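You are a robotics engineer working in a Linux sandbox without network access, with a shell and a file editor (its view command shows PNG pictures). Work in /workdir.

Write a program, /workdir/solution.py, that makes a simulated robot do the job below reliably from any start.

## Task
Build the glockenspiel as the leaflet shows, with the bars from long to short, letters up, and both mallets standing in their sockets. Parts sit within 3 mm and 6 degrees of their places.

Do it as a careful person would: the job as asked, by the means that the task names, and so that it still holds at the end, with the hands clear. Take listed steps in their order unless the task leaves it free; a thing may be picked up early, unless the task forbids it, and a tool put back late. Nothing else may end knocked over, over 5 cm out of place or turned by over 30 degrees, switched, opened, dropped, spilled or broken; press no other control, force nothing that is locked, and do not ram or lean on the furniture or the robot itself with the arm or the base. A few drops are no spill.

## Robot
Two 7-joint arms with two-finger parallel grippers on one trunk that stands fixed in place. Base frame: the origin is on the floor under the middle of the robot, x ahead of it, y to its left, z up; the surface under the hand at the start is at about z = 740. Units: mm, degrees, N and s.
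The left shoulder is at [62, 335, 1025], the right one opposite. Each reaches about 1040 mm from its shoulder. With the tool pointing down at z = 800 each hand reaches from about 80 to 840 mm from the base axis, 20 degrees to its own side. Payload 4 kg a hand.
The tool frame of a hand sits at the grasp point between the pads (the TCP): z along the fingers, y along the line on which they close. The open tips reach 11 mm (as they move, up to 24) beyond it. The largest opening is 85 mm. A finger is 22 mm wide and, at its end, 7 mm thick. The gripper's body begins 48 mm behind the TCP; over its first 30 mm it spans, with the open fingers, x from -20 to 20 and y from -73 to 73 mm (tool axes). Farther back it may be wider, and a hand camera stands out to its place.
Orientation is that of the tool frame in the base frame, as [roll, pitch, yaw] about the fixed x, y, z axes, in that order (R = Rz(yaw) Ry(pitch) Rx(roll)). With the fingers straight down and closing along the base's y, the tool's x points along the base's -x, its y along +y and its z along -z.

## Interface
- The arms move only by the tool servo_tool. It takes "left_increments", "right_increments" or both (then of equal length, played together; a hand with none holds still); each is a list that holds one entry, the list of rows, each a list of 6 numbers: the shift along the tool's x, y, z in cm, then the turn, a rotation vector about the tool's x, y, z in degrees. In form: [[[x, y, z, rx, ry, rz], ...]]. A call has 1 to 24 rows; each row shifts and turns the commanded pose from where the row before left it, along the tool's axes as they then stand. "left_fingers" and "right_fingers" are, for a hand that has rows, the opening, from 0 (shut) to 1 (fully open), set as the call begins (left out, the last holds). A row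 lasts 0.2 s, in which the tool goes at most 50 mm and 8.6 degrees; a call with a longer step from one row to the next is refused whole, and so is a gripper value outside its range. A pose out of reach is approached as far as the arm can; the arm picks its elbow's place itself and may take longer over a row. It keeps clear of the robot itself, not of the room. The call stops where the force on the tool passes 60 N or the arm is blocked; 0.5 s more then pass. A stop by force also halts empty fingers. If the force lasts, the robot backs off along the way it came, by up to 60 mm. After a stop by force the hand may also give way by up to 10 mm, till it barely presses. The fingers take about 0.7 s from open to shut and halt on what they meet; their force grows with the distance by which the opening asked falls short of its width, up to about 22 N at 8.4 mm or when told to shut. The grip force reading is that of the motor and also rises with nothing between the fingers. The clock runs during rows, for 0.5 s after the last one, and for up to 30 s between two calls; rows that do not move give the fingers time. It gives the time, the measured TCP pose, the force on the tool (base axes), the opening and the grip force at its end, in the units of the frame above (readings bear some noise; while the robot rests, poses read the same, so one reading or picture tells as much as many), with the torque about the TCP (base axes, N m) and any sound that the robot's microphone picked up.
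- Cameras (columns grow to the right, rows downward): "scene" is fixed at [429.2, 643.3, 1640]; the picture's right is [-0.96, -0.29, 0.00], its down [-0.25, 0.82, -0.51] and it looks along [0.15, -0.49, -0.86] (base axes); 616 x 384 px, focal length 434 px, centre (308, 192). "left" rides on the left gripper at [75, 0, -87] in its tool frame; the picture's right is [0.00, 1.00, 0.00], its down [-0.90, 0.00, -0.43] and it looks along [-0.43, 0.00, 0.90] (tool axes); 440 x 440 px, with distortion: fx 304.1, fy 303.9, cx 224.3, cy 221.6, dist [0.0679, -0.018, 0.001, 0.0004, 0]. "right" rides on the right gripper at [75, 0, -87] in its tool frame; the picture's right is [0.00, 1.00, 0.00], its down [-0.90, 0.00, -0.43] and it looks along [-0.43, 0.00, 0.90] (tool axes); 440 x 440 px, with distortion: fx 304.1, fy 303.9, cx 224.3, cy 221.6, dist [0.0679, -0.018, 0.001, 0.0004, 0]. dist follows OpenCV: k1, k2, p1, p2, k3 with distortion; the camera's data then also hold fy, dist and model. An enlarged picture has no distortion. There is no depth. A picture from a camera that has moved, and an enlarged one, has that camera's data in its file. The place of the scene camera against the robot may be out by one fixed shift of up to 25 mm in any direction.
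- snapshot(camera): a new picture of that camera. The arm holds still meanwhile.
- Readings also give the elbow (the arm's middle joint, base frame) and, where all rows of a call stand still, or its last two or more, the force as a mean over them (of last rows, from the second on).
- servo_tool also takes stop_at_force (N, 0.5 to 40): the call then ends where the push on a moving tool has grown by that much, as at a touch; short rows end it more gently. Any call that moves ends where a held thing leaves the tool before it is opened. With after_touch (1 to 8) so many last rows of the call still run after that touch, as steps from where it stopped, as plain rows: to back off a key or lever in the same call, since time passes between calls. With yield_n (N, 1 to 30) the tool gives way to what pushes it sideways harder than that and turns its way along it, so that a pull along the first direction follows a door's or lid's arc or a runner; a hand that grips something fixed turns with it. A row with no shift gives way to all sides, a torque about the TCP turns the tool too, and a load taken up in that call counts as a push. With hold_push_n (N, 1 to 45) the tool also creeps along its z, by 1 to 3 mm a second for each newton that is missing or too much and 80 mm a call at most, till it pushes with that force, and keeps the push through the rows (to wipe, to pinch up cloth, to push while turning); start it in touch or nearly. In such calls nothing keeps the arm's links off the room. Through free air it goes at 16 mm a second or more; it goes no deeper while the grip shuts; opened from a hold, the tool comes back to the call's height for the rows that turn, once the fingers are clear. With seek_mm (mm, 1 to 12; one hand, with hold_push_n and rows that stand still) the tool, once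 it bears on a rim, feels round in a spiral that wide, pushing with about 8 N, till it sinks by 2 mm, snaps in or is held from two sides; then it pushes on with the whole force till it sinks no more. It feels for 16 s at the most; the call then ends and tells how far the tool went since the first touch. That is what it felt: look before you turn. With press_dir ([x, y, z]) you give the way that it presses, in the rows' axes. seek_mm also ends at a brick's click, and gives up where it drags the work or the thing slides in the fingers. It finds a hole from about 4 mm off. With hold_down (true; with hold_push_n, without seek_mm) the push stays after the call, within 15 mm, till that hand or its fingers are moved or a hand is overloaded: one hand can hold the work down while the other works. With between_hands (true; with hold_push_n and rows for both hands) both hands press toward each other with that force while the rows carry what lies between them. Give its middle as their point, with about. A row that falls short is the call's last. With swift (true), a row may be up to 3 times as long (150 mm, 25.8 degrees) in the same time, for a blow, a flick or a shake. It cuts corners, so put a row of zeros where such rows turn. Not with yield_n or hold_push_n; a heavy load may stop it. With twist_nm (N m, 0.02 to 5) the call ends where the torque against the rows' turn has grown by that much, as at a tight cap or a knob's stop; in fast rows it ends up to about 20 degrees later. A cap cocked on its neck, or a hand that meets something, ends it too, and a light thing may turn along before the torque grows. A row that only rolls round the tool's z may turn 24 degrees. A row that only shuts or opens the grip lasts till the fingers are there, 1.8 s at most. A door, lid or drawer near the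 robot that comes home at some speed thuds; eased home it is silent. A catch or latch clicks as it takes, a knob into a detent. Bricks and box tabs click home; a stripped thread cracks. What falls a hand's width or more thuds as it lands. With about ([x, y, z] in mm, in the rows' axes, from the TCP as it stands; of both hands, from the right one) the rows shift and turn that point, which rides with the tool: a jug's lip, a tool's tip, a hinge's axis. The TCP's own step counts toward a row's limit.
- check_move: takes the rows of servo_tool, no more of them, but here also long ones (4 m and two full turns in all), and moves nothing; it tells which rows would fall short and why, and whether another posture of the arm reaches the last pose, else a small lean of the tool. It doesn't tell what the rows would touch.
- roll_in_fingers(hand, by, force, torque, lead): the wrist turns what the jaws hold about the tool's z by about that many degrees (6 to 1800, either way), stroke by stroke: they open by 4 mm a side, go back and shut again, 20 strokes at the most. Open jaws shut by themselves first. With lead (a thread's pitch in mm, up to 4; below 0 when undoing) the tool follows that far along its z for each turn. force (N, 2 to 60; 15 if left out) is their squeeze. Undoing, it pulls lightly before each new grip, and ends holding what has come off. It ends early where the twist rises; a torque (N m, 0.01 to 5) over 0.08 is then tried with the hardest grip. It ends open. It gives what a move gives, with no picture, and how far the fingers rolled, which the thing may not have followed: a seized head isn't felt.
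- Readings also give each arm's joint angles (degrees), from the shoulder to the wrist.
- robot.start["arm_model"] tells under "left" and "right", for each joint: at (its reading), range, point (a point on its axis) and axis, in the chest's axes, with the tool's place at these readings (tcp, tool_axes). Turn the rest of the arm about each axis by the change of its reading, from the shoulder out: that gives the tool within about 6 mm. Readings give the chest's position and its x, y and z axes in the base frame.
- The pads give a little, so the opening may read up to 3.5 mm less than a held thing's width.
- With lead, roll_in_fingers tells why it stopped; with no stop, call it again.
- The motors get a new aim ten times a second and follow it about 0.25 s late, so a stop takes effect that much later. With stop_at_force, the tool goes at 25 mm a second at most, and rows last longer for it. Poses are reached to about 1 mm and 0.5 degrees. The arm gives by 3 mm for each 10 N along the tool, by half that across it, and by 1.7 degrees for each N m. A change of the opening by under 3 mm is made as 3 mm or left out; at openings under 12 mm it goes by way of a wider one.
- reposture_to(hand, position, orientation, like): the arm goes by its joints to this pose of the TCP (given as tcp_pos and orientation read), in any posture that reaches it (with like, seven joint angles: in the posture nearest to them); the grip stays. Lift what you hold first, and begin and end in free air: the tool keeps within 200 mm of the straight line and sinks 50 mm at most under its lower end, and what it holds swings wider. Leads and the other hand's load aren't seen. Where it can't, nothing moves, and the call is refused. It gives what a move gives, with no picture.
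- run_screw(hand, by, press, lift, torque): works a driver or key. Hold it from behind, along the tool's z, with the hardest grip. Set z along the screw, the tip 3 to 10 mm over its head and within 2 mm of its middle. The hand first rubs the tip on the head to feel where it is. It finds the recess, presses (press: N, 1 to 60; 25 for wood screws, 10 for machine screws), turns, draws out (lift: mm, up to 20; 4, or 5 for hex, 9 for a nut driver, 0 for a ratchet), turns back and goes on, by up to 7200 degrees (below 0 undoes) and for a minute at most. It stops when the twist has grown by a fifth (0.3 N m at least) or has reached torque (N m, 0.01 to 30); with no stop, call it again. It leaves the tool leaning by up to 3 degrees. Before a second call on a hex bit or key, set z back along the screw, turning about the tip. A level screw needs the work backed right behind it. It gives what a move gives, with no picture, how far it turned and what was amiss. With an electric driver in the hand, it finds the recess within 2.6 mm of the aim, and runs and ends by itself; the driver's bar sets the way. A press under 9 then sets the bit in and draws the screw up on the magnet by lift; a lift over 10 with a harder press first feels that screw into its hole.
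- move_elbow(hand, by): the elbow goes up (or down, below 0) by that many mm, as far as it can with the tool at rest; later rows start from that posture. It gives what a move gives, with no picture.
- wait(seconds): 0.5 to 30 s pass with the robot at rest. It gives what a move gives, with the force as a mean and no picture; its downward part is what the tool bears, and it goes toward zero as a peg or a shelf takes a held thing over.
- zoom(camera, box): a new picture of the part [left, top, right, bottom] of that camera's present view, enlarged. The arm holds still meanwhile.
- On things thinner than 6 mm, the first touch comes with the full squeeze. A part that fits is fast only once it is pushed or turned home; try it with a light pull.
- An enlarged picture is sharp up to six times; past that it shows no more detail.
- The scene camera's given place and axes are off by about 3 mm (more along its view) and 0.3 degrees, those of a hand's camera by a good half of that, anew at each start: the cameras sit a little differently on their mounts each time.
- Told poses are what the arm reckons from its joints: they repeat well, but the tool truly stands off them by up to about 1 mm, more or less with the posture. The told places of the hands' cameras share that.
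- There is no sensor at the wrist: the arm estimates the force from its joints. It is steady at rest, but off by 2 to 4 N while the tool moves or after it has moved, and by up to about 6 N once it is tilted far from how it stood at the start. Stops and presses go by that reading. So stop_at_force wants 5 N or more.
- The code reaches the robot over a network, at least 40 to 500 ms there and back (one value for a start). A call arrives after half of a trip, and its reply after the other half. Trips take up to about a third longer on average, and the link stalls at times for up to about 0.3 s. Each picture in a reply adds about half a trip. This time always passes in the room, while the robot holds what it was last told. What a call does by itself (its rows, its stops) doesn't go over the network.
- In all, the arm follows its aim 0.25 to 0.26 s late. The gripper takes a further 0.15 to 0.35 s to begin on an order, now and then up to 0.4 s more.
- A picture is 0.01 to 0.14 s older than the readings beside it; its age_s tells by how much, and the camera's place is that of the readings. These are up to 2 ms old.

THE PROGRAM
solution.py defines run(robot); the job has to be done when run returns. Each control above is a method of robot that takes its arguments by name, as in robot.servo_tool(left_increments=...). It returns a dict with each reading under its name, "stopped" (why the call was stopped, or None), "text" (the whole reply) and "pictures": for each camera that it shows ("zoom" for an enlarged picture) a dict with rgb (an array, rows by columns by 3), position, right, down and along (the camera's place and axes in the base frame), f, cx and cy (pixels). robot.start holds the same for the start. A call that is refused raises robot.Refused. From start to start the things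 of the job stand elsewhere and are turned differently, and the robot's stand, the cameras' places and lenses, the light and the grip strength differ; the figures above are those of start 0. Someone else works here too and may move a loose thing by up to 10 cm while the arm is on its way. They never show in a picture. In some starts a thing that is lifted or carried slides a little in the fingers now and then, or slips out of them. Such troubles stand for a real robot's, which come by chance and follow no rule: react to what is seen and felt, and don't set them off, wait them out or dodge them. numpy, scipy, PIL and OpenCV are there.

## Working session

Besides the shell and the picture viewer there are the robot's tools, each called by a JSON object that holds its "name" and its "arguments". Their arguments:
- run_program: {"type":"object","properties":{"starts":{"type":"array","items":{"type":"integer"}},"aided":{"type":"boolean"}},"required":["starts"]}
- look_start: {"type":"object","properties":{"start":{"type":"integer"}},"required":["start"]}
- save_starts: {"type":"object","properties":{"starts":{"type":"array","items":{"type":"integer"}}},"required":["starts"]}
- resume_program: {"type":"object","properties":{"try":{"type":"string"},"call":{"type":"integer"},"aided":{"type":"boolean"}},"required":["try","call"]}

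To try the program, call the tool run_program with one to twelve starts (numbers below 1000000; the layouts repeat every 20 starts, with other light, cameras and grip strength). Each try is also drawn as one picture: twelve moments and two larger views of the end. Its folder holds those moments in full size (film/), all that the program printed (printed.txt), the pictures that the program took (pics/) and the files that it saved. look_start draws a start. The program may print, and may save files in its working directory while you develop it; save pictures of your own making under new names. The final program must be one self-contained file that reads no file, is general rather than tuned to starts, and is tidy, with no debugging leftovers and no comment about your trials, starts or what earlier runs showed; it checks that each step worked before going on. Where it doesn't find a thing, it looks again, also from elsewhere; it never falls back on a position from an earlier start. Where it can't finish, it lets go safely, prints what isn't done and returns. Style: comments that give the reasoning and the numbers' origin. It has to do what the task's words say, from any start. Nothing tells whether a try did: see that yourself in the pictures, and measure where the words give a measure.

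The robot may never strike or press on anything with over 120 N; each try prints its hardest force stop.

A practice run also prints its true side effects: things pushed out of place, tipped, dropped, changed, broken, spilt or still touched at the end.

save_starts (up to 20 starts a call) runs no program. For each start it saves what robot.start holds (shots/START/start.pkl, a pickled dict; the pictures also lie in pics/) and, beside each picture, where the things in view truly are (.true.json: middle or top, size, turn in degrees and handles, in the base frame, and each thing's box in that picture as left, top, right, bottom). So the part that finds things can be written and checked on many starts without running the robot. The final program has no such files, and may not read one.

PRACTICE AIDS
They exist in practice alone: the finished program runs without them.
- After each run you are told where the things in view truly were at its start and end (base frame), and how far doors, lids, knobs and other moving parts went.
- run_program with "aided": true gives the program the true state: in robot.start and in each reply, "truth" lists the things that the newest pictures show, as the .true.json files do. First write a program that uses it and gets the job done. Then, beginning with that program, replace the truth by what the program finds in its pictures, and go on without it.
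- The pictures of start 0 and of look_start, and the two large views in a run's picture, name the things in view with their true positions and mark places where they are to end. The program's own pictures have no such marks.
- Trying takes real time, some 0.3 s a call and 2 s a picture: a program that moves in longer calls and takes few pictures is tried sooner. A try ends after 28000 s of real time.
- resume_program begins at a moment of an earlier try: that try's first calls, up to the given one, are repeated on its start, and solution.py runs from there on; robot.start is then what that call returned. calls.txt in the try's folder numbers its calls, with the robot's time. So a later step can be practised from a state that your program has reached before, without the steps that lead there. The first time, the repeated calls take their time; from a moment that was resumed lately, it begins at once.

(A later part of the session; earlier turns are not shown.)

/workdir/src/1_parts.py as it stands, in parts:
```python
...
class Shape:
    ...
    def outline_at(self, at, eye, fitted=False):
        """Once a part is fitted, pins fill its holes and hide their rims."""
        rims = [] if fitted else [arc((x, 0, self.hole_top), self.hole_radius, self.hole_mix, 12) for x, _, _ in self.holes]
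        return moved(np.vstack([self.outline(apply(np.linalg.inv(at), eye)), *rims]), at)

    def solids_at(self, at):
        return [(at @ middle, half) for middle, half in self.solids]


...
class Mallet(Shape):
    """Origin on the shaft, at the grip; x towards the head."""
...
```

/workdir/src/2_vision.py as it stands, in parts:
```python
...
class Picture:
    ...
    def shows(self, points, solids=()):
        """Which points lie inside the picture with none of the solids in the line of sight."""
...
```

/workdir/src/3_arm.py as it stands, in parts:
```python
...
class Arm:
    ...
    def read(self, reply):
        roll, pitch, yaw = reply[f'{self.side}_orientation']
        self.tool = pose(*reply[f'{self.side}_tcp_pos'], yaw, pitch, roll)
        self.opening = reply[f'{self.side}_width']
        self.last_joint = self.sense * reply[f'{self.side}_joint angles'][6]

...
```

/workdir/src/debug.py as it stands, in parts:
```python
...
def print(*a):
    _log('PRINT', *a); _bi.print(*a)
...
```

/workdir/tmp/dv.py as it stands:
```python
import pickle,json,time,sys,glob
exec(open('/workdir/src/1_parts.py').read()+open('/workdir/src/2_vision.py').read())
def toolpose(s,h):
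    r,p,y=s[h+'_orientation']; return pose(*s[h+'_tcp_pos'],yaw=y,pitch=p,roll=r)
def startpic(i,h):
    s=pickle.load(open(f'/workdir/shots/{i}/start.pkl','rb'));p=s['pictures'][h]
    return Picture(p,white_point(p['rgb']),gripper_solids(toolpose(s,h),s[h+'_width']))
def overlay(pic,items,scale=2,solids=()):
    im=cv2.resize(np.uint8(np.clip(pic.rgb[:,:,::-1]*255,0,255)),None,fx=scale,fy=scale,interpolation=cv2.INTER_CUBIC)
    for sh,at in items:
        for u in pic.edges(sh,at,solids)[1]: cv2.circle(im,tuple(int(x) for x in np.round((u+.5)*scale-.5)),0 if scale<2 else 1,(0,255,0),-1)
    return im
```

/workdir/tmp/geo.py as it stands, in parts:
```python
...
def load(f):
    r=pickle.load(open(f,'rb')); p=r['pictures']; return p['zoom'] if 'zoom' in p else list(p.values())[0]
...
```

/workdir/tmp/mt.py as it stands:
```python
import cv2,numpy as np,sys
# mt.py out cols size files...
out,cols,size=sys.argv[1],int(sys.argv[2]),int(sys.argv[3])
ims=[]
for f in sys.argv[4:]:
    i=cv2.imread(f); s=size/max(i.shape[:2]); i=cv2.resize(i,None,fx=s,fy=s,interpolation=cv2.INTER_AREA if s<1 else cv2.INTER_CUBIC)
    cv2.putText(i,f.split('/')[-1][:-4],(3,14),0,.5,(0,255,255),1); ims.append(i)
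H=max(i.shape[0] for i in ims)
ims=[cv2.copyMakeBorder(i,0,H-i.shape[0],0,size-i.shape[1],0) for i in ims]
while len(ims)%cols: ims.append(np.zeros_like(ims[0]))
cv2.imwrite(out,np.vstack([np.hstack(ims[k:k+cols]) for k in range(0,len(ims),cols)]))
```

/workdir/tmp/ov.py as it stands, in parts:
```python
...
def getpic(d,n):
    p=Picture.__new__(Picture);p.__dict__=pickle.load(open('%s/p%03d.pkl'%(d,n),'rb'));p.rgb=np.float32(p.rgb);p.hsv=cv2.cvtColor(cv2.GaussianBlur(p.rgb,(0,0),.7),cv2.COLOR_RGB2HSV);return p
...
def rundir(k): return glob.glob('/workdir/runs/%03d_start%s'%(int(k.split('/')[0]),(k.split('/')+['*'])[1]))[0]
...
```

{"name": "run_program", "arguments": {"starts": [0,2,3,5,6,8]}}

```text
start 0: the program ran to its end; ended at 413 s after 251 calls; force stops 0; side effects: none; picture: runs/012_start0/film.png
truly, at the start (base frame, mm): glockenspiel frame middle [611.0, 57.0, 763.0], turned -40.0 degrees; pin rail middle [600.0, -219.0, 768.0], turned -7.0 degrees; pin rail middle [594.0, -269.0, 768.0], turned -7.0 degrees; long red chime bar middle [686.0, 371.0, 756.0], turned -92.0 degrees; long orange chime bar middle [522.0, 376.0, 756.0], turned -92.0 degrees; long yellow chime bar middle [525.0, -157.0, 756.0], turned -97.0 degrees; long green chime bar middle [519.0, 277.0, 756.0], turned -92.0 degrees; teal chime bar middle [689.0, 471.0, 756.0], turned -92.0 degrees; blue chime bar middle [525.0, 476.0, 756.0], turned -92.0 degrees; purple chime bar middle [683.0, 271.0, 756.0], turned -92.0 degrees; short red chime bar middle [520.0, 326.0, 756.0], turned -92.0 degrees; short orange chime bar middle [687.0, 421.0, 756.0], turned -92.0 degrees; short yellow chime bar middle [523.0, 426.0, 756.0], turned -92.0 degrees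; short green chime bar middle [684.0, 321.0, 756.0], turned -92.0 degrees; wooden mallet middle [586.0, -321.0, 757.0], turned -97.0 degrees; wooden mallet middle [580.0, -366.0, 757.0], turned -97.0 degrees
truly, at the end (base frame, mm): glockenspiel frame middle [611.0, 56.0, 763.0], turned -40.0 degrees; pin rail middle [616.0, 61.0, 784.0], turned 137.0 degrees; pin rail middle [579.0, 16.0, 784.0], turned 144.0 degrees; long red chime bar middle [503.0, 117.0, 786.0], turned -40.0 degrees; long orange chime bar middle [522.0, 101.0, 786.0], turned -40.0 degrees; long yellow chime bar middle [541.0, 85.0, 786.0], turned -40.0 degrees; long green chime bar middle [560.0, 69.0, 786.0], turned -40.0 degrees; teal chime bar middle [578.0, 54.0, 786.0], turned -39.0 degrees; blue chime bar middle [598.0, 38.0, 786.0], turned -40.0 degrees; purple chime bar middle [616.0, 22.0, 786.0], turned -40.0 degrees; short red chime bar middle [635.0, 7.0, 786.0], turned -40.0 degrees; short orange chime bar middle [654.0, -8.0, 786.0], turned -40.0 degrees; short yellow chime bar middle [523.0, 426.0, 756.0], turned -92.0 degrees; short green chime bar middle [684.0, 321.0, 756.0], turned -92.0 degrees; wooden mallet middle [586.0, -321.0, 757.0], turned -97.0 degrees; wooden mallet middle [580.0, -366.0, 757.0], turned -97.0 degrees
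truly, parts that move: closet door slides from 0 (shut) to 880 (open) mm: 880 at the start, 880 to 880 on the way, 880 at the end
solution.py", line 998, in put_on
    raise RuntimeError(f'the {part.name} does not sit right')
RuntimeError: the 90 mm orange bar does not sit right

start 2: the program ran to its end; ended at 483 s after 310 calls; force stops 0; side effects: none; picture: runs/012_start2/film.png
truly, at the start (base frame, mm): glockenspiel frame middle [544.0, 2.0, 763.0], turned 103.0 degrees; pin rail middle [513.0, -277.0, 768.0], turned 8.0 degrees; pin rail middle [544.0, -319.0, 768.0], turned 2.0 degrees; long red chime bar middle [637.0, 315.0, 756.0], turned -90.0 degrees; long orange chime bar middle [473.0, 315.0, 756.0], turned -90.0 degrees; long yellow chime bar middle [458.0, -219.0, 756.0], turned -88.0 degrees; long green chime bar middle [473.0, 215.0, 756.0], turned -90.0 degrees; teal chime bar middle [637.0, 415.0, 756.0], turned -90.0 degrees; blue chime bar middle [473.0, 415.0, 756.0], turned -90.0 degrees; purple chime bar middle [637.0, 215.0, 756.0], turned -90.0 degrees; short red chime bar middle [473.0, 265.0, 756.0], turned -90.0 degrees; short orange chime bar middle [637.0, 365.0, 756.0], turned -90.0 degrees; short yellow chime bar middle [473.0, 365.0, 756.0], turned -90.0 degrees; short green chime bar middle [637.0, 265.0, 756.0], turned -90.0 degrees; wooden mallet middle [544.0, -371.0, 757.0], turned -88.0 degrees; wooden mallet middle [545.0, -416.0, 757.0], turned -88.0 degrees
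truly, at the end (base frame, mm): glockenspiel frame middle [542.0, 1.0, 763.0], turned 103.0 degrees; pin rail middle [593.0, 13.0, 784.0], turned 106.0 degrees; pin rail middle [536.0, 0.0, 784.0], turned 99.0 degrees; long red chime bar middle [591.0, -114.0, 786.0], turned 103.0 degrees; long orange chime bar middle [585.0, -89.0, 786.0], turned 103.0 degrees; long yellow chime bar middle [581.0, -66.0, 786.0], turned 103.0 degrees; long green chime bar middle [576.0, -42.0, 786.0], turned 103.0 degrees; teal chime bar middle [569.0, -18.0, 786.0], turned 102.0 degrees; blue chime bar middle [564.0, 6.0, 786.0], turned 103.0 degrees; purple chime bar middle [560.0, 29.0, 786.0], turned 103.0 degrees; short red chime bar middle [554.0, 54.0, 786.0], turned 103.0 degrees; short orange chime bar middle [549.0, 78.0, 786.0], turned 103.0 degrees; short yellow chime bar middle [543.0, 101.0, 786.0], turned 103.0 degrees; short green chime bar middle [537.0, 125.0, 786.0], turned 103.0 degrees; wooden mallet middle [544.0, -371.0, 757.0], turned -88.0 degrees; wooden mallet middle [545.0, -416.0, 757.0], turned -88.0 degrees
the mallet no longer lies where it was seen
the mallet no longer lies where it was seen
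the mallet no longer lies where it was seen
the mallet no longer lies where it was seen
  ~^^^^^^^^^^^^^^^
  File "solution.py", line 1004, in put_on
    raise RuntimeError(f'the {part.name} is not on')
RuntimeError: the mallet is not on

start 3: the program ran to its end; ended at 135 s after 65 calls; force stops 0; side effects: glock bar is still touched; picture: runs/012_start3/film.png
truly, at the start (base frame, mm): glockenspiel frame middle [555.0, 53.0, 763.0], turned 90.0 degrees; pin rail middle [505.0, -218.0, 768.0], turned 0.0 degrees; pin rail middle [505.0, -268.0, 768.0], turned 0.0 degrees; long red chime bar middle [587.0, 362.0, 756.0], turned -91.0 degrees; long orange chime bar middle [423.0, 364.0, 756.0], turned -91.0 degrees; long yellow chime bar middle [423.0, -165.0, 756.0], turned -90.0 degrees; long green chime bar middle [422.0, 264.0, 756.0], turned -91.0 degrees; teal chime bar middle [589.0, 462.0, 756.0], turned -91.0 degrees; blue chime bar middle [425.0, 464.0, 756.0], turned -91.0 degrees; purple chime bar middle [586.0, 262.0, 756.0], turned -91.0 degrees; short red chime bar middle [423.0, 314.0, 756.0], turned -91.0 degrees; short orange chime bar middle [588.0, 412.0, 756.0], turned -91.0 degrees; short yellow chime bar middle [424.0, 414.0, 756.0], turned -91.0 degrees; short green chime bar middle [587.0, 312.0, 756.0], turned -91.0 degrees; wooden mallet middle [502.0, -321.0, 757.0], turned -90.0 degrees; wooden mallet middle [502.0, -366.0, 757.0], turned -90.0 degrees
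truly, at the end (base frame, mm): glockenspiel frame middle [556.0, 53.0, 763.0], turned 90.0 degrees; pin rail middle [550.0, 52.0, 784.0], turned -94.0 degrees; pin rail middle [608.0, 52.0, 784.0], turned -87.0 degrees; long red chime bar middle [602.0, 69.0, 835.0], turned 147.0 degrees; long orange chime bar middle [423.0, 364.0, 756.0], turned -91.0 degrees; long yellow chime bar middle [423.0, -165.0, 756.0], turned -90.0 degrees; long green chime bar middle [422.0, 264.0, 756.0], turned -91.0 degrees; teal chime bar middle [589.0, 462.0, 756.0], turned -91.0 degrees; blue chime bar middle [425.0, 464.0, 756.0], turned -91.0 degrees; purple chime bar middle [586.0, 262.0, 756.0], turned -91.0 degrees; short red chime bar middle [423.0, 314.0, 756.0], turned -91.0 degrees; short orange chime bar middle [588.0, 412.0, 756.0], turned -91.0 degrees; short yellow chime bar middle [424.0, 414.0, 756.0], turned -91.0 degrees; short green chime bar middle [587.0, 312.0, 756.0], turned -91.0 degrees; wooden mallet middle [502.0, -321.0, 757.0], turned -90.0 degrees; wooden mallet middle [502.0, -366.0, 757.0], turned -90.0 degrees
the left arm fell short of a pose: out of reach
                            ~^^^^^^^^^^^^^^^
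  File "solution.py", line 1002, in put_on
    raise RuntimeError('still held')
RuntimeError: still held

start 5: the program ran to its end; ended at 296 s after 182 calls; force stops 0; side effects: none; picture: runs/012_start5/film.png
truly, at the start (base frame, mm): glockenspiel frame middle [504.0, 58.0, 763.0], turned 55.0 degrees; pin rail middle [501.0, -211.0, 768.0], turned -2.0 degrees; pin rail middle [499.0, -261.0, 768.0], turned -2.0 degrees; long red chime bar middle [588.0, 372.0, 756.0], turned -91.0 degrees; long orange chime bar middle [424.0, 375.0, 756.0], turned -91.0 degrees; long yellow chime bar middle [422.0, -155.0, 756.0], turned -92.0 degrees; long green chime bar middle [422.0, 275.0, 756.0], turned -91.0 degrees; teal chime bar middle [590.0, 472.0, 756.0], turned -91.0 degrees; blue chime bar middle [426.0, 475.0, 756.0], turned -91.0 degrees; purple chime bar middle [586.0, 272.0, 756.0], turned -91.0 degrees; short red chime bar middle [423.0, 325.0, 756.0], turned -91.0 degrees; short orange chime bar middle [589.0, 422.0, 756.0], turned -91.0 degrees; short yellow chime bar middle [425.0, 425.0, 756.0], turned -91.0 degrees; short green chime bar middle [587.0, 322.0, 756.0], turned -91.0 degrees; wooden mallet middle [494.0, -313.0, 757.0], turned -93.0 degrees; wooden mallet middle [492.0, -358.0, 757.0], turned -93.0 degrees
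truly, at the end (base frame, mm): glockenspiel frame middle [502.0, 56.0, 763.0], turned 55.0 degrees; pin rail middle [497.0, 59.0, 784.0], turned 51.0 degrees; pin rail middle [544.0, 26.0, 784.0], turned 58.0 degrees; long red chime bar middle [449.0, -58.0, 786.0], turned 55.0 degrees; long orange chime bar middle [464.0, -37.0, 786.0], turned 55.0 degrees; long yellow chime bar middle [478.0, -18.0, 786.0], turned 54.0 degrees; long green chime bar middle [492.0, 2.0, 786.0], turned 55.0 degrees; teal chime bar middle [506.0, 22.0, 786.0], turned 54.0 degrees; blue chime bar middle [521.0, 42.0, 786.0], turned 54.0 degrees; purple chime bar middle [586.0, 272.0, 756.0], turned -91.0 degrees; short red chime bar middle [423.0, 325.0, 756.0], turned -91.0 degrees; short orange chime bar middle [589.0, 422.0, 756.0], turned -91.0 degrees; short yellow chime bar middle [425.0, 425.0, 756.0], turned -91.0 degrees; short green chime bar middle [587.0, 322.0, 756.0], turned -91.0 degrees; wooden mallet middle [494.0, -313.0, 757.0], turned -93.0 degrees; wooden mallet middle [492.0, -358.0, 757.0], turned -93.0 degrees
"solution.py", line 998, in put_on
    raise RuntimeError(f'the {part.name} does not sit right')
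RuntimeError: the 105 mm blue bar does not sit right

start 6: the program ran to its end; ended at 456 s after 283 calls; force stops 0; side effects: glock bar is still touched; picture: runs/012_start6/film.png
truly, at the start (base frame, mm): glockenspiel frame middle [494.0, 103.0, 763.0], turned 14.0 degrees; pin rail middle [507.0, -204.0, 768.0], turned -3.0 degrees; pin rail middle [504.0, -254.0, 768.0], turned -3.0 degrees; long red chime bar middle [574.0, 370.0, 756.0], turned -89.0 degrees; long orange chime bar middle [410.0, 367.0, 756.0], turned -89.0 degrees; long yellow chime bar middle [428.0, -147.0, 756.0], turned -93.0 degrees; long green chime bar middle [412.0, 267.0, 756.0], turned -89.0 degrees; teal chime bar middle [573.0, 470.0, 756.0], turned -89.0 degrees; blue chime bar middle [409.0, 467.0, 756.0], turned -89.0 degrees; purple chime bar middle [575.0, 270.0, 756.0], turned -89.0 degrees; short red chime bar middle [411.0, 317.0, 756.0], turned -89.0 degrees; short orange chime bar middle [573.0, 420.0, 756.0], turned -89.0 degrees; short yellow chime bar middle [409.0, 417.0, 756.0], turned -89.0 degrees; short green chime bar middle [575.0, 320.0, 756.0], turned -89.0 degrees; wooden mallet middle [498.0, -306.0, 757.0], turned -93.0 degrees; wooden mallet middle [495.0, -351.0, 757.0], turned -93.0 degrees
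truly, at the end (base frame, mm): glockenspiel frame middle [492.0, 102.0, 763.0], turned 13.0 degrees; pin rail middle [490.0, 108.0, 784.0], turned 10.0 degrees; pin rail middle [504.0, 51.0, 784.0], turned 17.0 degrees; long red chime bar middle [377.0, 50.0, 786.0], turned 13.0 degrees; long orange chime bar middle [401.0, 56.0, 786.0], turned 14.0 degrees; long yellow chime bar middle [425.0, 62.0, 786.0], turned 13.0 degrees; long green chime bar middle [449.0, 68.0, 786.0], turned 13.0 degrees; teal chime bar middle [473.0, 74.0, 786.0], turned 13.0 degrees; blue chime bar middle [497.0, 79.0, 786.0], turned 13.0 degrees; purple chime bar middle [520.0, 85.0, 786.0], turned 13.0 degrees; short red chime bar middle [545.0, 90.0, 786.0], turned 14.0 degrees; short orange chime bar middle [560.0, -34.0, 1015.0], turned -60.0 degrees; short green chime bar middle [575.0, 320.0, 756.0], turned -89.0 degrees; wooden mallet middle [498.0, -306.0, 757.0], turned -93.0 degrees; wooden mallet middle [495.0, -351.0, 757.0], turned -93.0 degrees; closet door middle [377.0, -666.0, 1056.0], slid to 880.0 (shut 0.0, open 880.0)
truly, parts that move: closet door slides from 0 (shut) to 880 (open) mm: 880 at the start, 880 to 880 on the way, 880 at the end
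  File "solution.py", line 993, in put_on
    raise RuntimeError(f'the {part.name} does not go on')
RuntimeError: the 90 mm orange bar does not go on

start 8: the program ran to its end; ended at 707 s after 333 calls; force stops 0; side effects: none; picture: runs/012_start8/film.png
truly, at the start (base frame, mm): glockenspiel frame middle [457.0, 106.0, 763.0], turned 77.0 degrees; pin rail middle [535.0, -162.0, 768.0], turned -1.0 degrees; pin rail middle [534.0, -212.0, 768.0], turned -1.0 degrees; long red chime bar middle [587.0, 419.0, 756.0], turned -90.0 degrees; long orange chime bar middle [423.0, 419.0, 756.0], turned -90.0 degrees; long yellow chime bar middle [454.0, -107.0, 756.0], turned -91.0 degrees; long green chime bar middle [423.0, 319.0, 756.0], turned -90.0 degrees; teal chime bar middle [587.0, 519.0, 756.0], turned -90.0 degrees; blue chime bar middle [423.0, 519.0, 756.0], turned -90.0 degrees; purple chime bar middle [587.0, 319.0, 756.0], turned -90.0 degrees; short red chime bar middle [423.0, 369.0, 756.0], turned -90.0 degrees; short orange chime bar middle [587.0, 469.0, 756.0], turned -90.0 degrees; short yellow chime bar middle [423.0, 469.0, 756.0], turned -90.0 degrees; short green chime bar middle [587.0, 369.0, 756.0], turned -90.0 degrees; wooden mallet middle [529.0, -264.0, 757.0], turned -91.0 degrees; wooden mallet middle [528.0, -309.0, 757.0], turned -91.0 degrees
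truly, at the end (base frame, mm): glockenspiel frame middle [458.0, 105.0, 763.0], turned 77.0 degrees; pin rail middle [452.0, 106.0, 784.0], turned 74.0 degrees; pin rail middle [509.0, 94.0, 784.0], turned 81.0 degrees; long red chime bar middle [454.0, -19.0, 786.0], turned 77.0 degrees; long orange chime bar middle [460.0, 4.0, 786.0], turned 77.0 degrees; long yellow chime bar middle [465.0, 28.0, 786.0], turned 77.0 degrees; long green chime bar middle [470.0, 53.0, 786.0], turned 78.0 degrees; teal chime bar middle [476.0, 76.0, 786.0], turned 77.0 degrees; blue chime bar middle [423.0, 519.0, 756.0], turned -90.0 degrees; purple chime bar middle [587.0, 319.0, 756.0], turned -90.0 degrees; short red chime bar middle [423.0, 369.0, 756.0], turned -90.0 degrees; short orange chime bar middle [587.0, 469.0, 756.0], turned -90.0 degrees; short yellow chime bar middle [423.0, 469.0, 756.0], turned -90.0 degrees; short green chime bar middle [587.0, 369.0, 756.0], turned -90.0 degrees; wooden mallet middle [529.0, -264.0, 757.0], turned -91.0 degrees; wooden mallet middle [528.0, -309.0, 757.0], turned -91.0 degrees
the 105 mm blue bar is not to be seen
the 105 mm blue bar is not to be seen
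the 105 mm blue bar is not to be seen
the 105 mm blue bar is not to be seen
^^^^^^^^^
  File "solution.py", line 1004, in put_on
    raise RuntimeError(f'the {part.name} is not on')
RuntimeError: the 105 mm blue bar is not on
```

```bash
cd /workdir; cat > tmp/sm.sh <<'E'
#!/bin/bash
# sm.sh run start from to width: compact log of one start
d=/workdir/runs/$(printf %03d $1)_start$2; awk -v a=${3:-0} -v b=${4:-99999} '$1+0>=a && $1+0<=b' $d/log.txt | grep -v -e ' locate ' -e '>> see_load' -e STATE | cut -c1-${5:-200}
E
chmod +x tmp/sm.sh
sed -i "s|def rundir(k): .*|def rundir(k): return glob.glob('/workdir/runs/%03d_start%s'%(int(k.split('/')[0]),(k.split('/')+['*'])[1]))[0]|" tmp/ov.py
for s in 0 2 3 5 6 8; do echo "== $s: inserts $(grep -c '<< insert True' runs/012_start$s/log.txt) false $(grep -c '<< insert False' runs/012_start$s/log.txt) $(grep real runs/012_start$s/log.txt)"; done
tmp/sm.sh 12 0 408 | grep -v servo; tmp/sm.sh 12 5 292 | grep -v servo; tmp/sm.sh 12 3 110; tmp/sm.sh 12 2 440 455 | grep -v servo
```

```text
== 0: inserts 11 false 0   412 real 535.6864931583405
== 2: inserts 13 false 0   483 real 587.6625561714172
== 3: inserts 2 false 0   135 real 154.50556302070618
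== 5: inserts 8 false 0   296 real 374.12128710746765
== 6: inserts 10 false 5   456 real 647.1435995101929
== 8: inserts 7 false 0   707 real 740.3908507823944
  408 look 56 left [654.1 -8.4 811.7|-179.8 -0.5 50.4] 19.9
  408   fit 56 see_load 90 mm orange bar q=0.91 [654.6 -7.5 791.7|0.2 -1.4 50.3] moved [0.93 -0.21 1.43 -0.00 -1.35 0.06]
  408    held [0.8 -0.1 20.0|180.0 0.9 0.1] mount [-0.00 1.13 0.69]
  408 << insert True
  411 >> seated left 90 mm orange bar 
  412 look 57 left [634.7 -31.3 849.2|-179.9 -0.5 50.4] 60.0
  412   fit 57 see_frame frame q=0.82 [597.5 39.0 738.9|0.0 -0.0 -39.8] moved [0.14 0.01 0.06 0.00 0.00 -0.00]
  412   fit 57 seated 90 mm orange bar q=0.91 [654.7 -7.7 785.5|0.2 -2.3 50.0] moved [0.74 -0.29 2.18 0.19 -2.34 -0.16]
  412 << seated False
  412 Traceback (most recent call last):
  412 real 535.6864931583405
  292 look 40 left [521.1 42.6 811.8|180.0 -0.4 -35.6] 19.9
  292   fit 40 see_load 105 mm blue bar q=0.89 [520.9 42.1 790.2|-0.0 1.2 144.3] moved [-0.71 0.08 1.23 0.00 1.12 -0.21]
  292    held [-0.0 0.5 21.6|180.0 -0.8 -179.9] mount [0.00 0.41 -2.09]
  292 << insert True
  294 >> seated left 105 mm blue bar 
  296 look 41 left [496.7 59.9 849.6|180.0 -0.4 -35.7] 60.0
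  296   fit 41 see_frame frame q=0.76 [520.4 42.3 739.3|-0.0 -0.0 54.5] moved [-0.06 -0.25 -0.23 -0.00 0.00 0.46]
  296   fit 41 seated 105 mm blue bar q=0.89 [521.0 42.4 784.9|0.2 2.4 144.0] moved [-0.37 -0.49 1.15 0.21 2.41 -0.48]
  296 << seated False
  296 Traceback (most recent call last):
  296 real 374.12128710746765
  110 servo 52 move r 1 [607.1 50.6 815.2|-179.7 0.4 -87.2] lag [0.93 0.58 -0.55 0.33 -0.04 0.01] w 23.6 F [-0.1, -1.6, 0.7] q [50, 66, 49, 49, -45, 78, -102]  
  110 >> seated right pin rail 
  111 servo 53 move r 3 [581.7 1.3 906.0|-179.6 0.5 -87.2] lag [0.32 -0.04 -1.24 0.36 -0.13 0.01] w 59.6 F [-1.3, -2.0, -0.5] q [53, 54, 52, 59, -41, 81, -96]  
  111 look 13 right [581.7 1.3 906.0|-179.6 0.5 -87.2] 59.6
  111   fit 13 see_frame frame q=0.74 [579.3 51.5 740.6|-0.0 0.0 89.5] moved [0.11 -0.14 -0.43 -0.00 -0.00 -0.08]
  111   fit 13 seated pin rail q=0.88 [608.7 51.4 769.8|-0.7 -0.1 92.7] moved [0.15 -0.39 -1.32 -0.71 -0.14 -0.01]
  111 << seated True
  111 >> put_on 130 mm red bar 
  111 >> plan 130 mm red bar   
  111    plan 1.632377886025468 left [0.0 0.0 21.1|180.0 0.0 0.0]
  111 >> pick left 130 mm red bar  
  118 servo 55 move r 15 [401.0 -519.6 1001.2|179.9 0.2 -27.3] lag [0.71 -0.81 -1.20 -0.10 -0.20 0.08] w 59.6 F [0.8, -0.3, 1.0] q [11, 18, 53, 100, -15, 69, 19]  
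  122 servo 56 move l 13 [586.2 363.5 839.4|180.0 0.1 -0.5] lag [0.38 0.71 0.70 -0.00 -0.10 -0.18] w 34.0 F [-0.7, 2.2, 0.2] q [151, -47, 140, 87, 33, 58, -19]  
  122 look 14 left [586.2 363.5 839.4|180.0 0.1 -0.5] 34.0
  122   fit 14 pick 130 mm red bar q=0.98 [588.2 362.5 756.0|-0.0 -0.0 -0.7] moved [0.37 0.32 1.97 -0.00 -0.00 0.01]
  123 servo 58 move l 1 [588.5 362.8 807.0|180.0 0.0 -0.6] lag [0.32 -0.30 0.05 0.00 -0.00 -0.07] w 34.0 F [-1.2, 1.2, 0.5] q [152, -50, 141, 88, 36, 54, -21]  
  125 servo 59 follow l 6 [588.4 362.6 782.9|180.0 0.0 -0.6] lag [0.22 -0.10 0.15 0.00 -0.00 -0.07] w 34.0 F [0.9, 1.4, 0.4] q [153, -52, 143, 89, 36, 51, -22]  
  127 servo 60 follow l 6 [588.1 362.6 775.4|180.0 0.0 -0.6] lag [-0.08 -0.09 -0.35 0.00 -0.00 -0.07] w 34.0 F [0.1, -1.0, 0.7] q [153, -52, 144, 89, 37, 50, -22]  
  129 servo 61 grip l 1 [588.0 362.6 775.4|180.0 0.0 -0.6] lag [-0.18 -0.09 -0.35 0.00 -0.00 -0.07] w 20.0 F [-0.2, -1.0, 0.8] q [153, -52, 144, 89, 37, 50, -22]  
  130 servo 62 move l 3 [588.1 362.7 855.3|180.0 0.0 -0.6] lag [-0.08 -0.19 -0.30 0.00 -0.00 -0.07] w 20.0 F [-1.0, 0.7, -1.6] q [151, -46, 139, 86, 32, 60, -19]  
  130 look 15 left [588.1 362.7 855.3|180.0 0.0 -0.6] 20.0
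  130   fit 15 see_load 130 mm red bar q=0.80 [587.9 362.3 834.0|-0.0 -0.0 -0.6] moved [0.30 -0.36 0.10 -0.00 -0.01 0.01]
  130    held [-0.2 0.4 21.3|180.0 0.0 -0.0] mount [0.00 0.00 2.02]
  130 >> insert left 130 mm red bar  
  133 servo 64 move l 13 [598.7 136.2 854.7|-179.8 0.1 -94.2] lag [-0.01 -0.12 0.33 0.20 -0.09 -0.28] w 20.0 F [-0.7, 2.4, 0.5] q [170, -58, 120, 76, 50, 73, 42]  
  135 servo 65 move l 12 [602.0 68.9 854.7|-180.0 -0.1 -122.6] lag [7.33 140.13 -10.35 0.04 0.10 -57.89] w 20.0 F [-0.8, 2.1, 0.0] q [175, -76, 90, 68, 76, 94, 58]  
  135 PRINT the left arm fell short of a pose: out of reach
  135 Traceback (most recent call last):
  135 real 154.50556302070618
  440 look 67 left [538.7 125.6 813.8|179.8 0.2 -166.9] 20.1
  440   fit 67 see_load 80 mm green bar q=0.98 [538.2 126.1 792.4|-0.2 -0.4 -166.9] moved [0.65 0.21 0.28 -0.00 -0.59 0.10]
  440    held [0.4 0.6 21.4|180.0 0.6 -0.0] mount [-0.01 0.62 -0.27]
  440 << insert True
  442 >> seated left 80 mm green bar 
  444 look 68 left [567.6 132.9 851.0|179.9 -0.1 -166.9] 60.1
  444   fit 68 see_frame frame q=0.90 [565.0 6.3 739.6|0.0 -0.0 102.7] moved [-0.22 0.09 -0.34 0.00 0.00 0.05]
  444   fit 68 seated 80 mm green bar q=0.89 [538.0 125.8 784.7|-0.1 -1.3 -167.4] moved [0.11 -0.09 0.68 -0.06 -1.30 -0.13]
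  444 << seated True
  444 >> put_on mallet 
  444 >> plan mallet   
  444    plan 0.5 right [5.9 0.0 16.9|180.0 25.0 0.0]
  444 >> pick right mallet  
  455 look 69 right [590.3 -367.8 874.0|-179.8 0.0 2.3] 20.1
  455   fit 69 pick mallet q=0.00 [557.2 -373.7 757.0|0.0 0.0 5.4] moved [0.00 0.00 0.00 -0.00 -0.00 -0.00]
  455 PRINT the mallet no longer lies where it was seen
```

```bash
cd /workdir; tmp/sm.sh 12 6 370 | grep -v -e creep | sed 's/ q \[[-0-9, ]*\]//' | cut -c1-150 | head -60; grep -e 'blue' runs/012_start8/log.txt | head -12 | cut -c1-140
```

```text
  374 servo 248 move l 19 [497.1 81.1 1045.3|-179.9 0.0 -30.1] lag [-0.36 -0.47 0.32 0.10 0.00 0.10] w 20.0 F [0.4, -1.0, -2.7]  
  374 look 61 left [497.1 81.1 1045.3|-179.9 0.0 -30.1] 20.0
  374 >> survey  
  379 servo 250 move l 14 [497.4 79.8 1045.3|-179.9 0.0 60.0] lag [-0.03 0.08 0.32 0.10 0.00 -0.00] w 20.0 F [-0.5, -2.3, -0.9]  
  379 look 62 left [497.4 79.8 1045.3|-179.9 0.0 60.0] 20.0
  379 >> survey  
  383 servo 252 move l 14 [450.2 0.2 1044.6|179.9 0.3 -30.2] lag [0.55 -0.27 1.02 -0.10 -0.30 0.20] w 20.0 F [2.6, -0.1, 0.4]  
  383 look 63 left [450.2 0.2 1044.6|179.9 0.3 -30.2] 20.0
  383 << insert False
  383 >> insert left 90 mm orange bar  
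  389 servo 254 move l 19 [576.5 66.3 843.6|-179.9 -0.2 103.6] lag [0.52 -0.13 0.22 0.10 -0.12 0.16] w 20.0 F [2.2, 0.4, -0.4]  
  389 look 64 left [576.5 66.3 843.6|-179.9 -0.2 103.6] 20.0
  389   fit 64 see_load 90 mm orange bar q=0.93 [576.3 67.6 820.0|0.1 -0.0 103.3] moved [-0.91 0.02 -1.18 0.00 -0.12 -0.06]
  389    held [1.2 0.2 23.6|180.0 -0.2 0.3] mount [0.00 1.34 1.69]
  389   fit 64 see_frame frame q=0.54 [496.9 80.7 739.0|-0.0 0.0 13.5] moved [0.13 -0.02 0.06 0.00 0.00 0.02]
  389 >> survey  
  394 servo 256 move l 19 [498.3 79.4 1045.4|-179.9 0.4 -29.9] lag [0.75 -0.20 0.22 0.10 -0.40 -0.10] w 20.0 F [-0.8, 0.6, -1.7]  
  394 look 65 left [498.3 79.4 1045.4|-179.9 0.4 -29.9] 20.0
  394 >> survey  
  398 servo 258 move l 14 [498.4 79.1 1045.5|179.9 0.2 59.9] lag [0.46 0.52 0.12 -0.10 -0.20 0.10] w 20.0 F [0.8, -1.2, -2.4]  
  398 look 66 left [498.4 79.1 1045.5|179.9 0.2 59.9] 20.0
  398 >> survey  
  403 servo 260 move l 14 [450.2 0.3 1045.5|180.0 0.1 -29.8] lag [0.50 -0.36 0.12 -0.00 -0.10 -0.20] w 20.0 F [2.0, 2.1, 0.8]  
  403 look 67 left [450.2 0.3 1045.5|180.0 0.1 -29.8] 20.0
  403 >> survey  
  408 servo 262 move l 12 [555.7 -37.7 1035.4|-179.9 -15.0 29.6] lag [-0.24 0.50 0.31 -0.00 0.00 0.39] w 20.0 F [-0.8, 1.1, 0.1]  
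  408 look 68 left [555.7 -37.7 1035.4|-179.9 -15.0 29.6] 20.0
  408 << insert False
  408 >> insert left 90 mm orange bar  
  412 servo 264 move l 14 [576.7 66.8 845.4|180.0 0.0 103.7] lag [-0.03 0.10 0.75 0.00 -0.20 0.09] w 20.0 F [0.4, 0.1, 0.9]  
  412 look 69 left [576.7 66.8 845.4|180.0 0.0 103.7] 20.0
  412   fit 69 see_load 90 mm orange bar q=0.92 [576.6 68.3 821.3|-0.0 0.2 103.5] moved [-0.54 -0.12 -0.45 0.00 0.03 0.10]
  412    held [1.5 0.3 24.1|180.0 -0.2 0.2] mount [0.00 1.34 1.69]
  412   fit 69 see_frame frame q=0.54 [497.2 81.0 738.7|-0.0 0.0 13.5] moved [0.36 0.14 -1.46 0.00 0.00 0.06]
  412 >> survey  
  417 servo 266 move l 19 [497.5 79.7 1045.2|-179.8 0.1 -30.0] lag [0.43 0.55 0.42 0.20 -0.10 0.00] w 20.0 F [-0.4, -1.9, -1.8]  
  417 look 70 left [497.5 79.7 1045.2|-179.8 0.1 -30.0] 20.0
  417 >> survey  
  422 servo 268 move l 14 [497.4 79.8 1044.9|-179.9 0.0 59.9] lag [-0.03 -0.19 0.72 0.10 0.00 0.10] w 20.0 F [-0.2, 0.1, -0.6]  
  422 look 71 left [497.4 79.8 1044.9|-179.9 0.0 59.9] 20.0
  422 >> survey  
  427 servo 270 move l 14 [449.6 0.6 1045.1|179.9 0.1 -30.0] lag [-0.17 -0.32 0.52 -0.10 -0.10 -0.00] w 20.0 F [2.4, 1.2, -1.6]  
  427 look 72 left [449.6 0.6 1045.1|179.9 0.1 -30.0] 20.0
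  427 >> survey  
  432 servo 272 move l 12 [555.6 -38.1 1034.9|-179.8 -15.1 29.7] lag [-0.65 0.80 0.72 0.12 0.10 0.29] w 20.0 F [-1.3, 0.1, -0.6]  
  432 look 73 left [555.6 -38.1 1034.9|-179.8 -15.1 29.7] 20.0
  432 << insert False
  432 >> insert left 90 mm orange bar  
  437 servo 274 move l 14 [576.5 66.5 845.8|180.0 -0.5 103.6] lag [0.12 -0.12 0.84 -0.00 0.27 0.08] w 20.0 F [0.6, 0.0, -0.9]  
  437 look 74 left [576.5 66.5 845.8|180.0 -0.5 103.6] 20.0
  437   fit 74 see_load 90 mm orange bar q=0.92 [576.3 68.1 821.8|0.0 -0.2 103.3] moved [-0.08 0.14 0.07 0.00 0.07 -0.03]
  437    held [1.4 0.2 24.0|180.0 -0.3 0.3] mount [0.00 1.34 1.69]
  437   fit 74 see_frame frame q=0.50 [497.1 81.0 738.6|-0.0 0.0 13.5] moved [0.19 -0.52 -1.53 0.00 0.00 0.05]
  437 >> survey  
  442 servo 276 move l 19 [497.7 80.9 1044.8|-179.9 0.1 -29.8] lag [-0.17 -0.56 0.82 0.10 -0.10 -0.20] w 20.0 F [-1.1, -0.2, -2.0]  
  442 look 75 left [497.7 80.9 1044.8|-179.9 0.1 -29.8] 20.0
  442 >> survey  
  446 servo 278 move l 14 [497.9 80.1 1045.0|179.8 0.1 59.9] lag [0.44 -0.07 0.62 -0.20 -0.10 0.10] w 20.0 F [-2.2, 0.1, -0.1]  
  446 look 76 left [497.9 80.1 1045.0|179.8 0.1 59.9] 20.0
  446 >> survey  
  280 >> put_on 105 mm blue bar 
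  280   fit 0 locate 105 mm blue bar q=1.00 [424.9 516.3 754.7|0.0 -0.0 0.0] moved [-0.46 -0.23 0.72 0.00 -0.00 0.05]
  280   fit 0 locate 105 mm blue bar q=0.77 [366.8 516.1 754.2|-0.0 -0.0 -179.8] moved [-0.29 -0.16 0.16 -0.00 -0.00 0.21]
  280   fit 0 locate 105 mm blue bar q=0.77 [365.5 515.9 741.6|-0.0 0.0 178.8] moved [-0.63 0.38 1.55 -0.00 0.00 0.30]
  280   fit 0 locate 105 mm blue bar q=0.77 [366.1 515.6 747.1|-0.0 0.0 -179.9] moved [0.14 -0.37 1.10 -0.00 0.00 0.12]
  298   fit 42 locate 105 mm blue bar q=0.89 [420.3 521.2 753.2|-0.0 -0.0 0.6] moved [-0.71 1.21 -0.84 -0.00 -0.00 0.65]
  298   fit 42 locate 105 mm blue bar q=0.55 [478.7 519.2 746.1|0.0 0.0 169.1] moved [-0.68 -1.69 0.12 0.00 0.00 1.07]
  370 PRINT the 105 mm blue bar is not to be seen
  372   fit 42 locate 105 mm blue bar q=0.89 [420.3 521.2 753.2|-0.0 -0.0 0.6] moved [-0.71 1.21 -0.84 -0.00 -0.00 0.65]
  372   fit 42 locate 105 mm blue bar q=0.55 [478.7 519.2 746.1|0.0 0.0 169.1] moved [-0.68 -1.69 0.12 0.00 0.00 1.07]
  372   fit 0 locate 105 mm blue bar q=1.00 [424.9 516.3 754.7|0.0 -0.0 0.0] moved [-0.46 -0.23 0.72 0.00 -0.00 0.05]
  372   fit 0 locate 105 mm blue bar q=0.77 [366.8 516.1 754.2|-0.0 -0.0 -179.8] moved [-0.29 -0.16 0.16 -0.00 -0.00 0.21]
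```

```bash
cd /workdir; python3 - <<'E'
exec(open('/workdir/tmp/ov.py').read().split("if __name__")[0])
d=rundir('12/2');F=pickle.load(open(d+'/fits.pkl','rb'));p=getpic(d,69);f=[f for f in F if f[0]==69][0]
m=Mallet();o=m.outline_at(f[3],p.eye);print(len(o),p.shows(o[:,:3]).sum(),p.shows(o[:,:3],m.solids_at(f[3])).sum(),p.eye,f[3][:3,3])
cv2.imwrite('/workdir/tmp/b.png',overlay(p,[(m,f[3])],2))
E
python3 tmp/gb.py 12/6 2 1 64; python3 tmp/mt.py tmp/c.png 2 800 tmp/b.png tmp/a.png
```

```text
148 148 18 [ 665.56757831 -365.76009501  962.11357447] [ 557.23010855 -373.74157369  756.97372803]
64 see_frame old 0.54 new 0.53 [ 0.01 -0.   -0.01  0.   -0.    0.  ]
```

View /workdir/tmp/c.png

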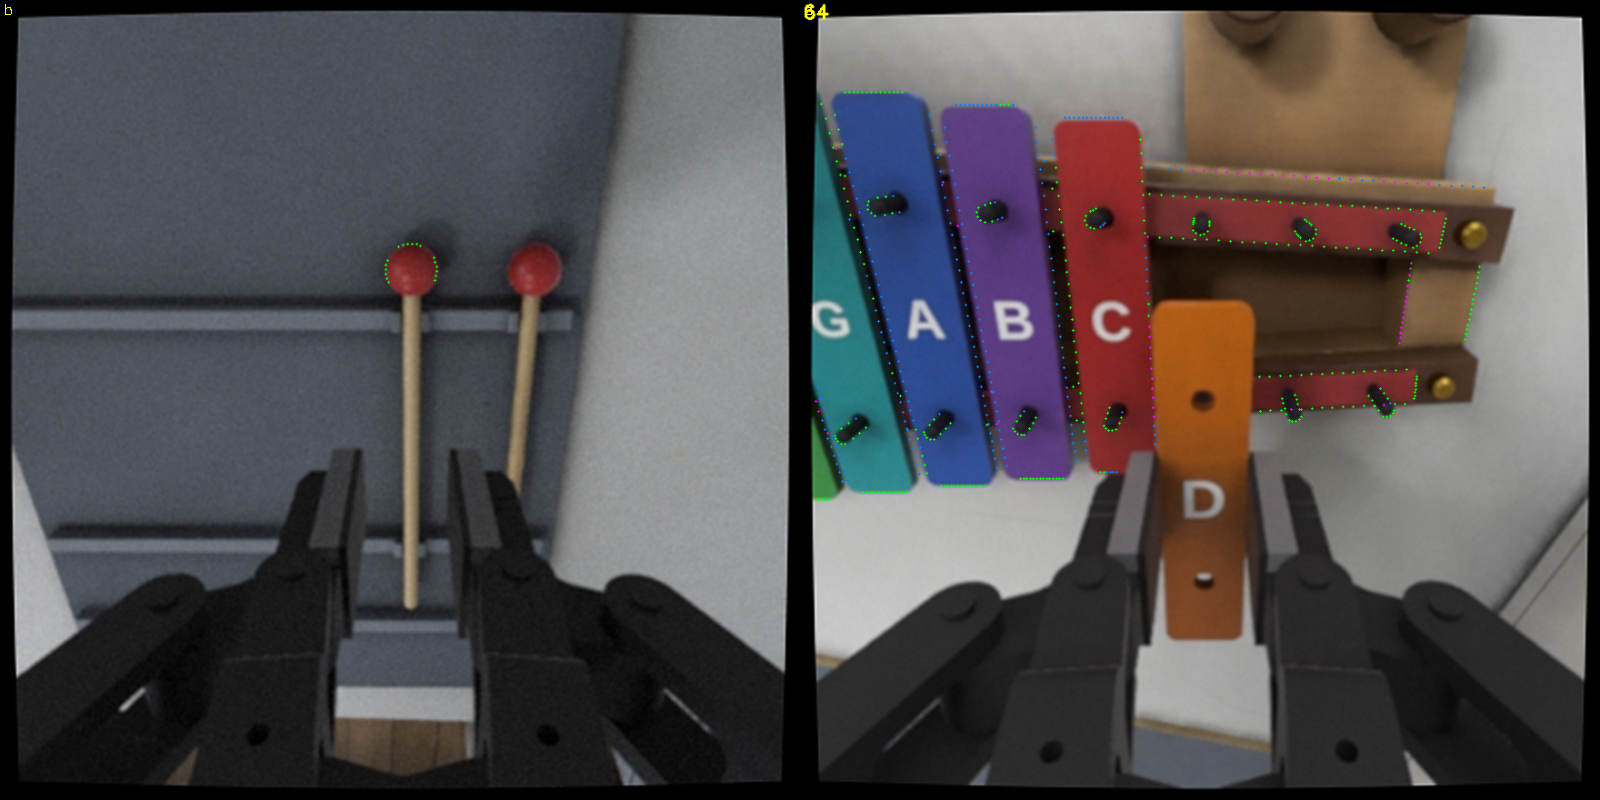

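```bash
cd /workdir; python3 - <<'E'
import json,glob
for i in range(20):
    seen={}
    for f in glob.glob(f'shots/{i}/pics/*.true.json'):
        for t in json.load(open(f))['things']:
            if not any(k in t['name'] for k in('chime bar','pin rail','wooden mallet')) or 'board' in t['name']: seen[t['name'][:14]]=[round(x) for x in t.get('centre',t.get('top',[]))[:2]]
    print(i,seen)
E
python3 tmp/mt.py tmp/a.png 4 480 $(for i in 1 4 7 8 9 11 13 14 15 17 18 19; do echo shots/$i/pics/000_scene.png; done)
```

```text
0 {'glockenspiel f': [611, 57]}
1 {'glockenspiel f': [556, -57]}
2 {'glockenspiel f': [544, 2]}
3 {'glockenspiel f': [555, 53]}
4 {'glockenspiel f': [607, -65]}
5 {'glockenspiel f': [504, 58]}
6 {'glockenspiel f': [494, 103]}
7 {'glockenspiel f': [504, -47]}
8 {'glockenspiel f': [457, 106]}
9 {'glockenspiel f': [394, -107]}
10 {'glockenspiel f': [499, -63]}
11 {'glockenspiel f': [437, 47]}
12 {'glockenspiel f': [501, -58]}
13 {'glockenspiel f': [374, -63]}
14 {'glockenspiel f': [633, -32]}
15 {'glockenspiel f': [572, -10]}
16 {'glockenspiel f': [523, -27]}
17 {'glockenspiel f': [485, 106]}
18 {'glockenspiel f': [453, -61]}
19 {'glockenspiel f': [575, -79]}
```

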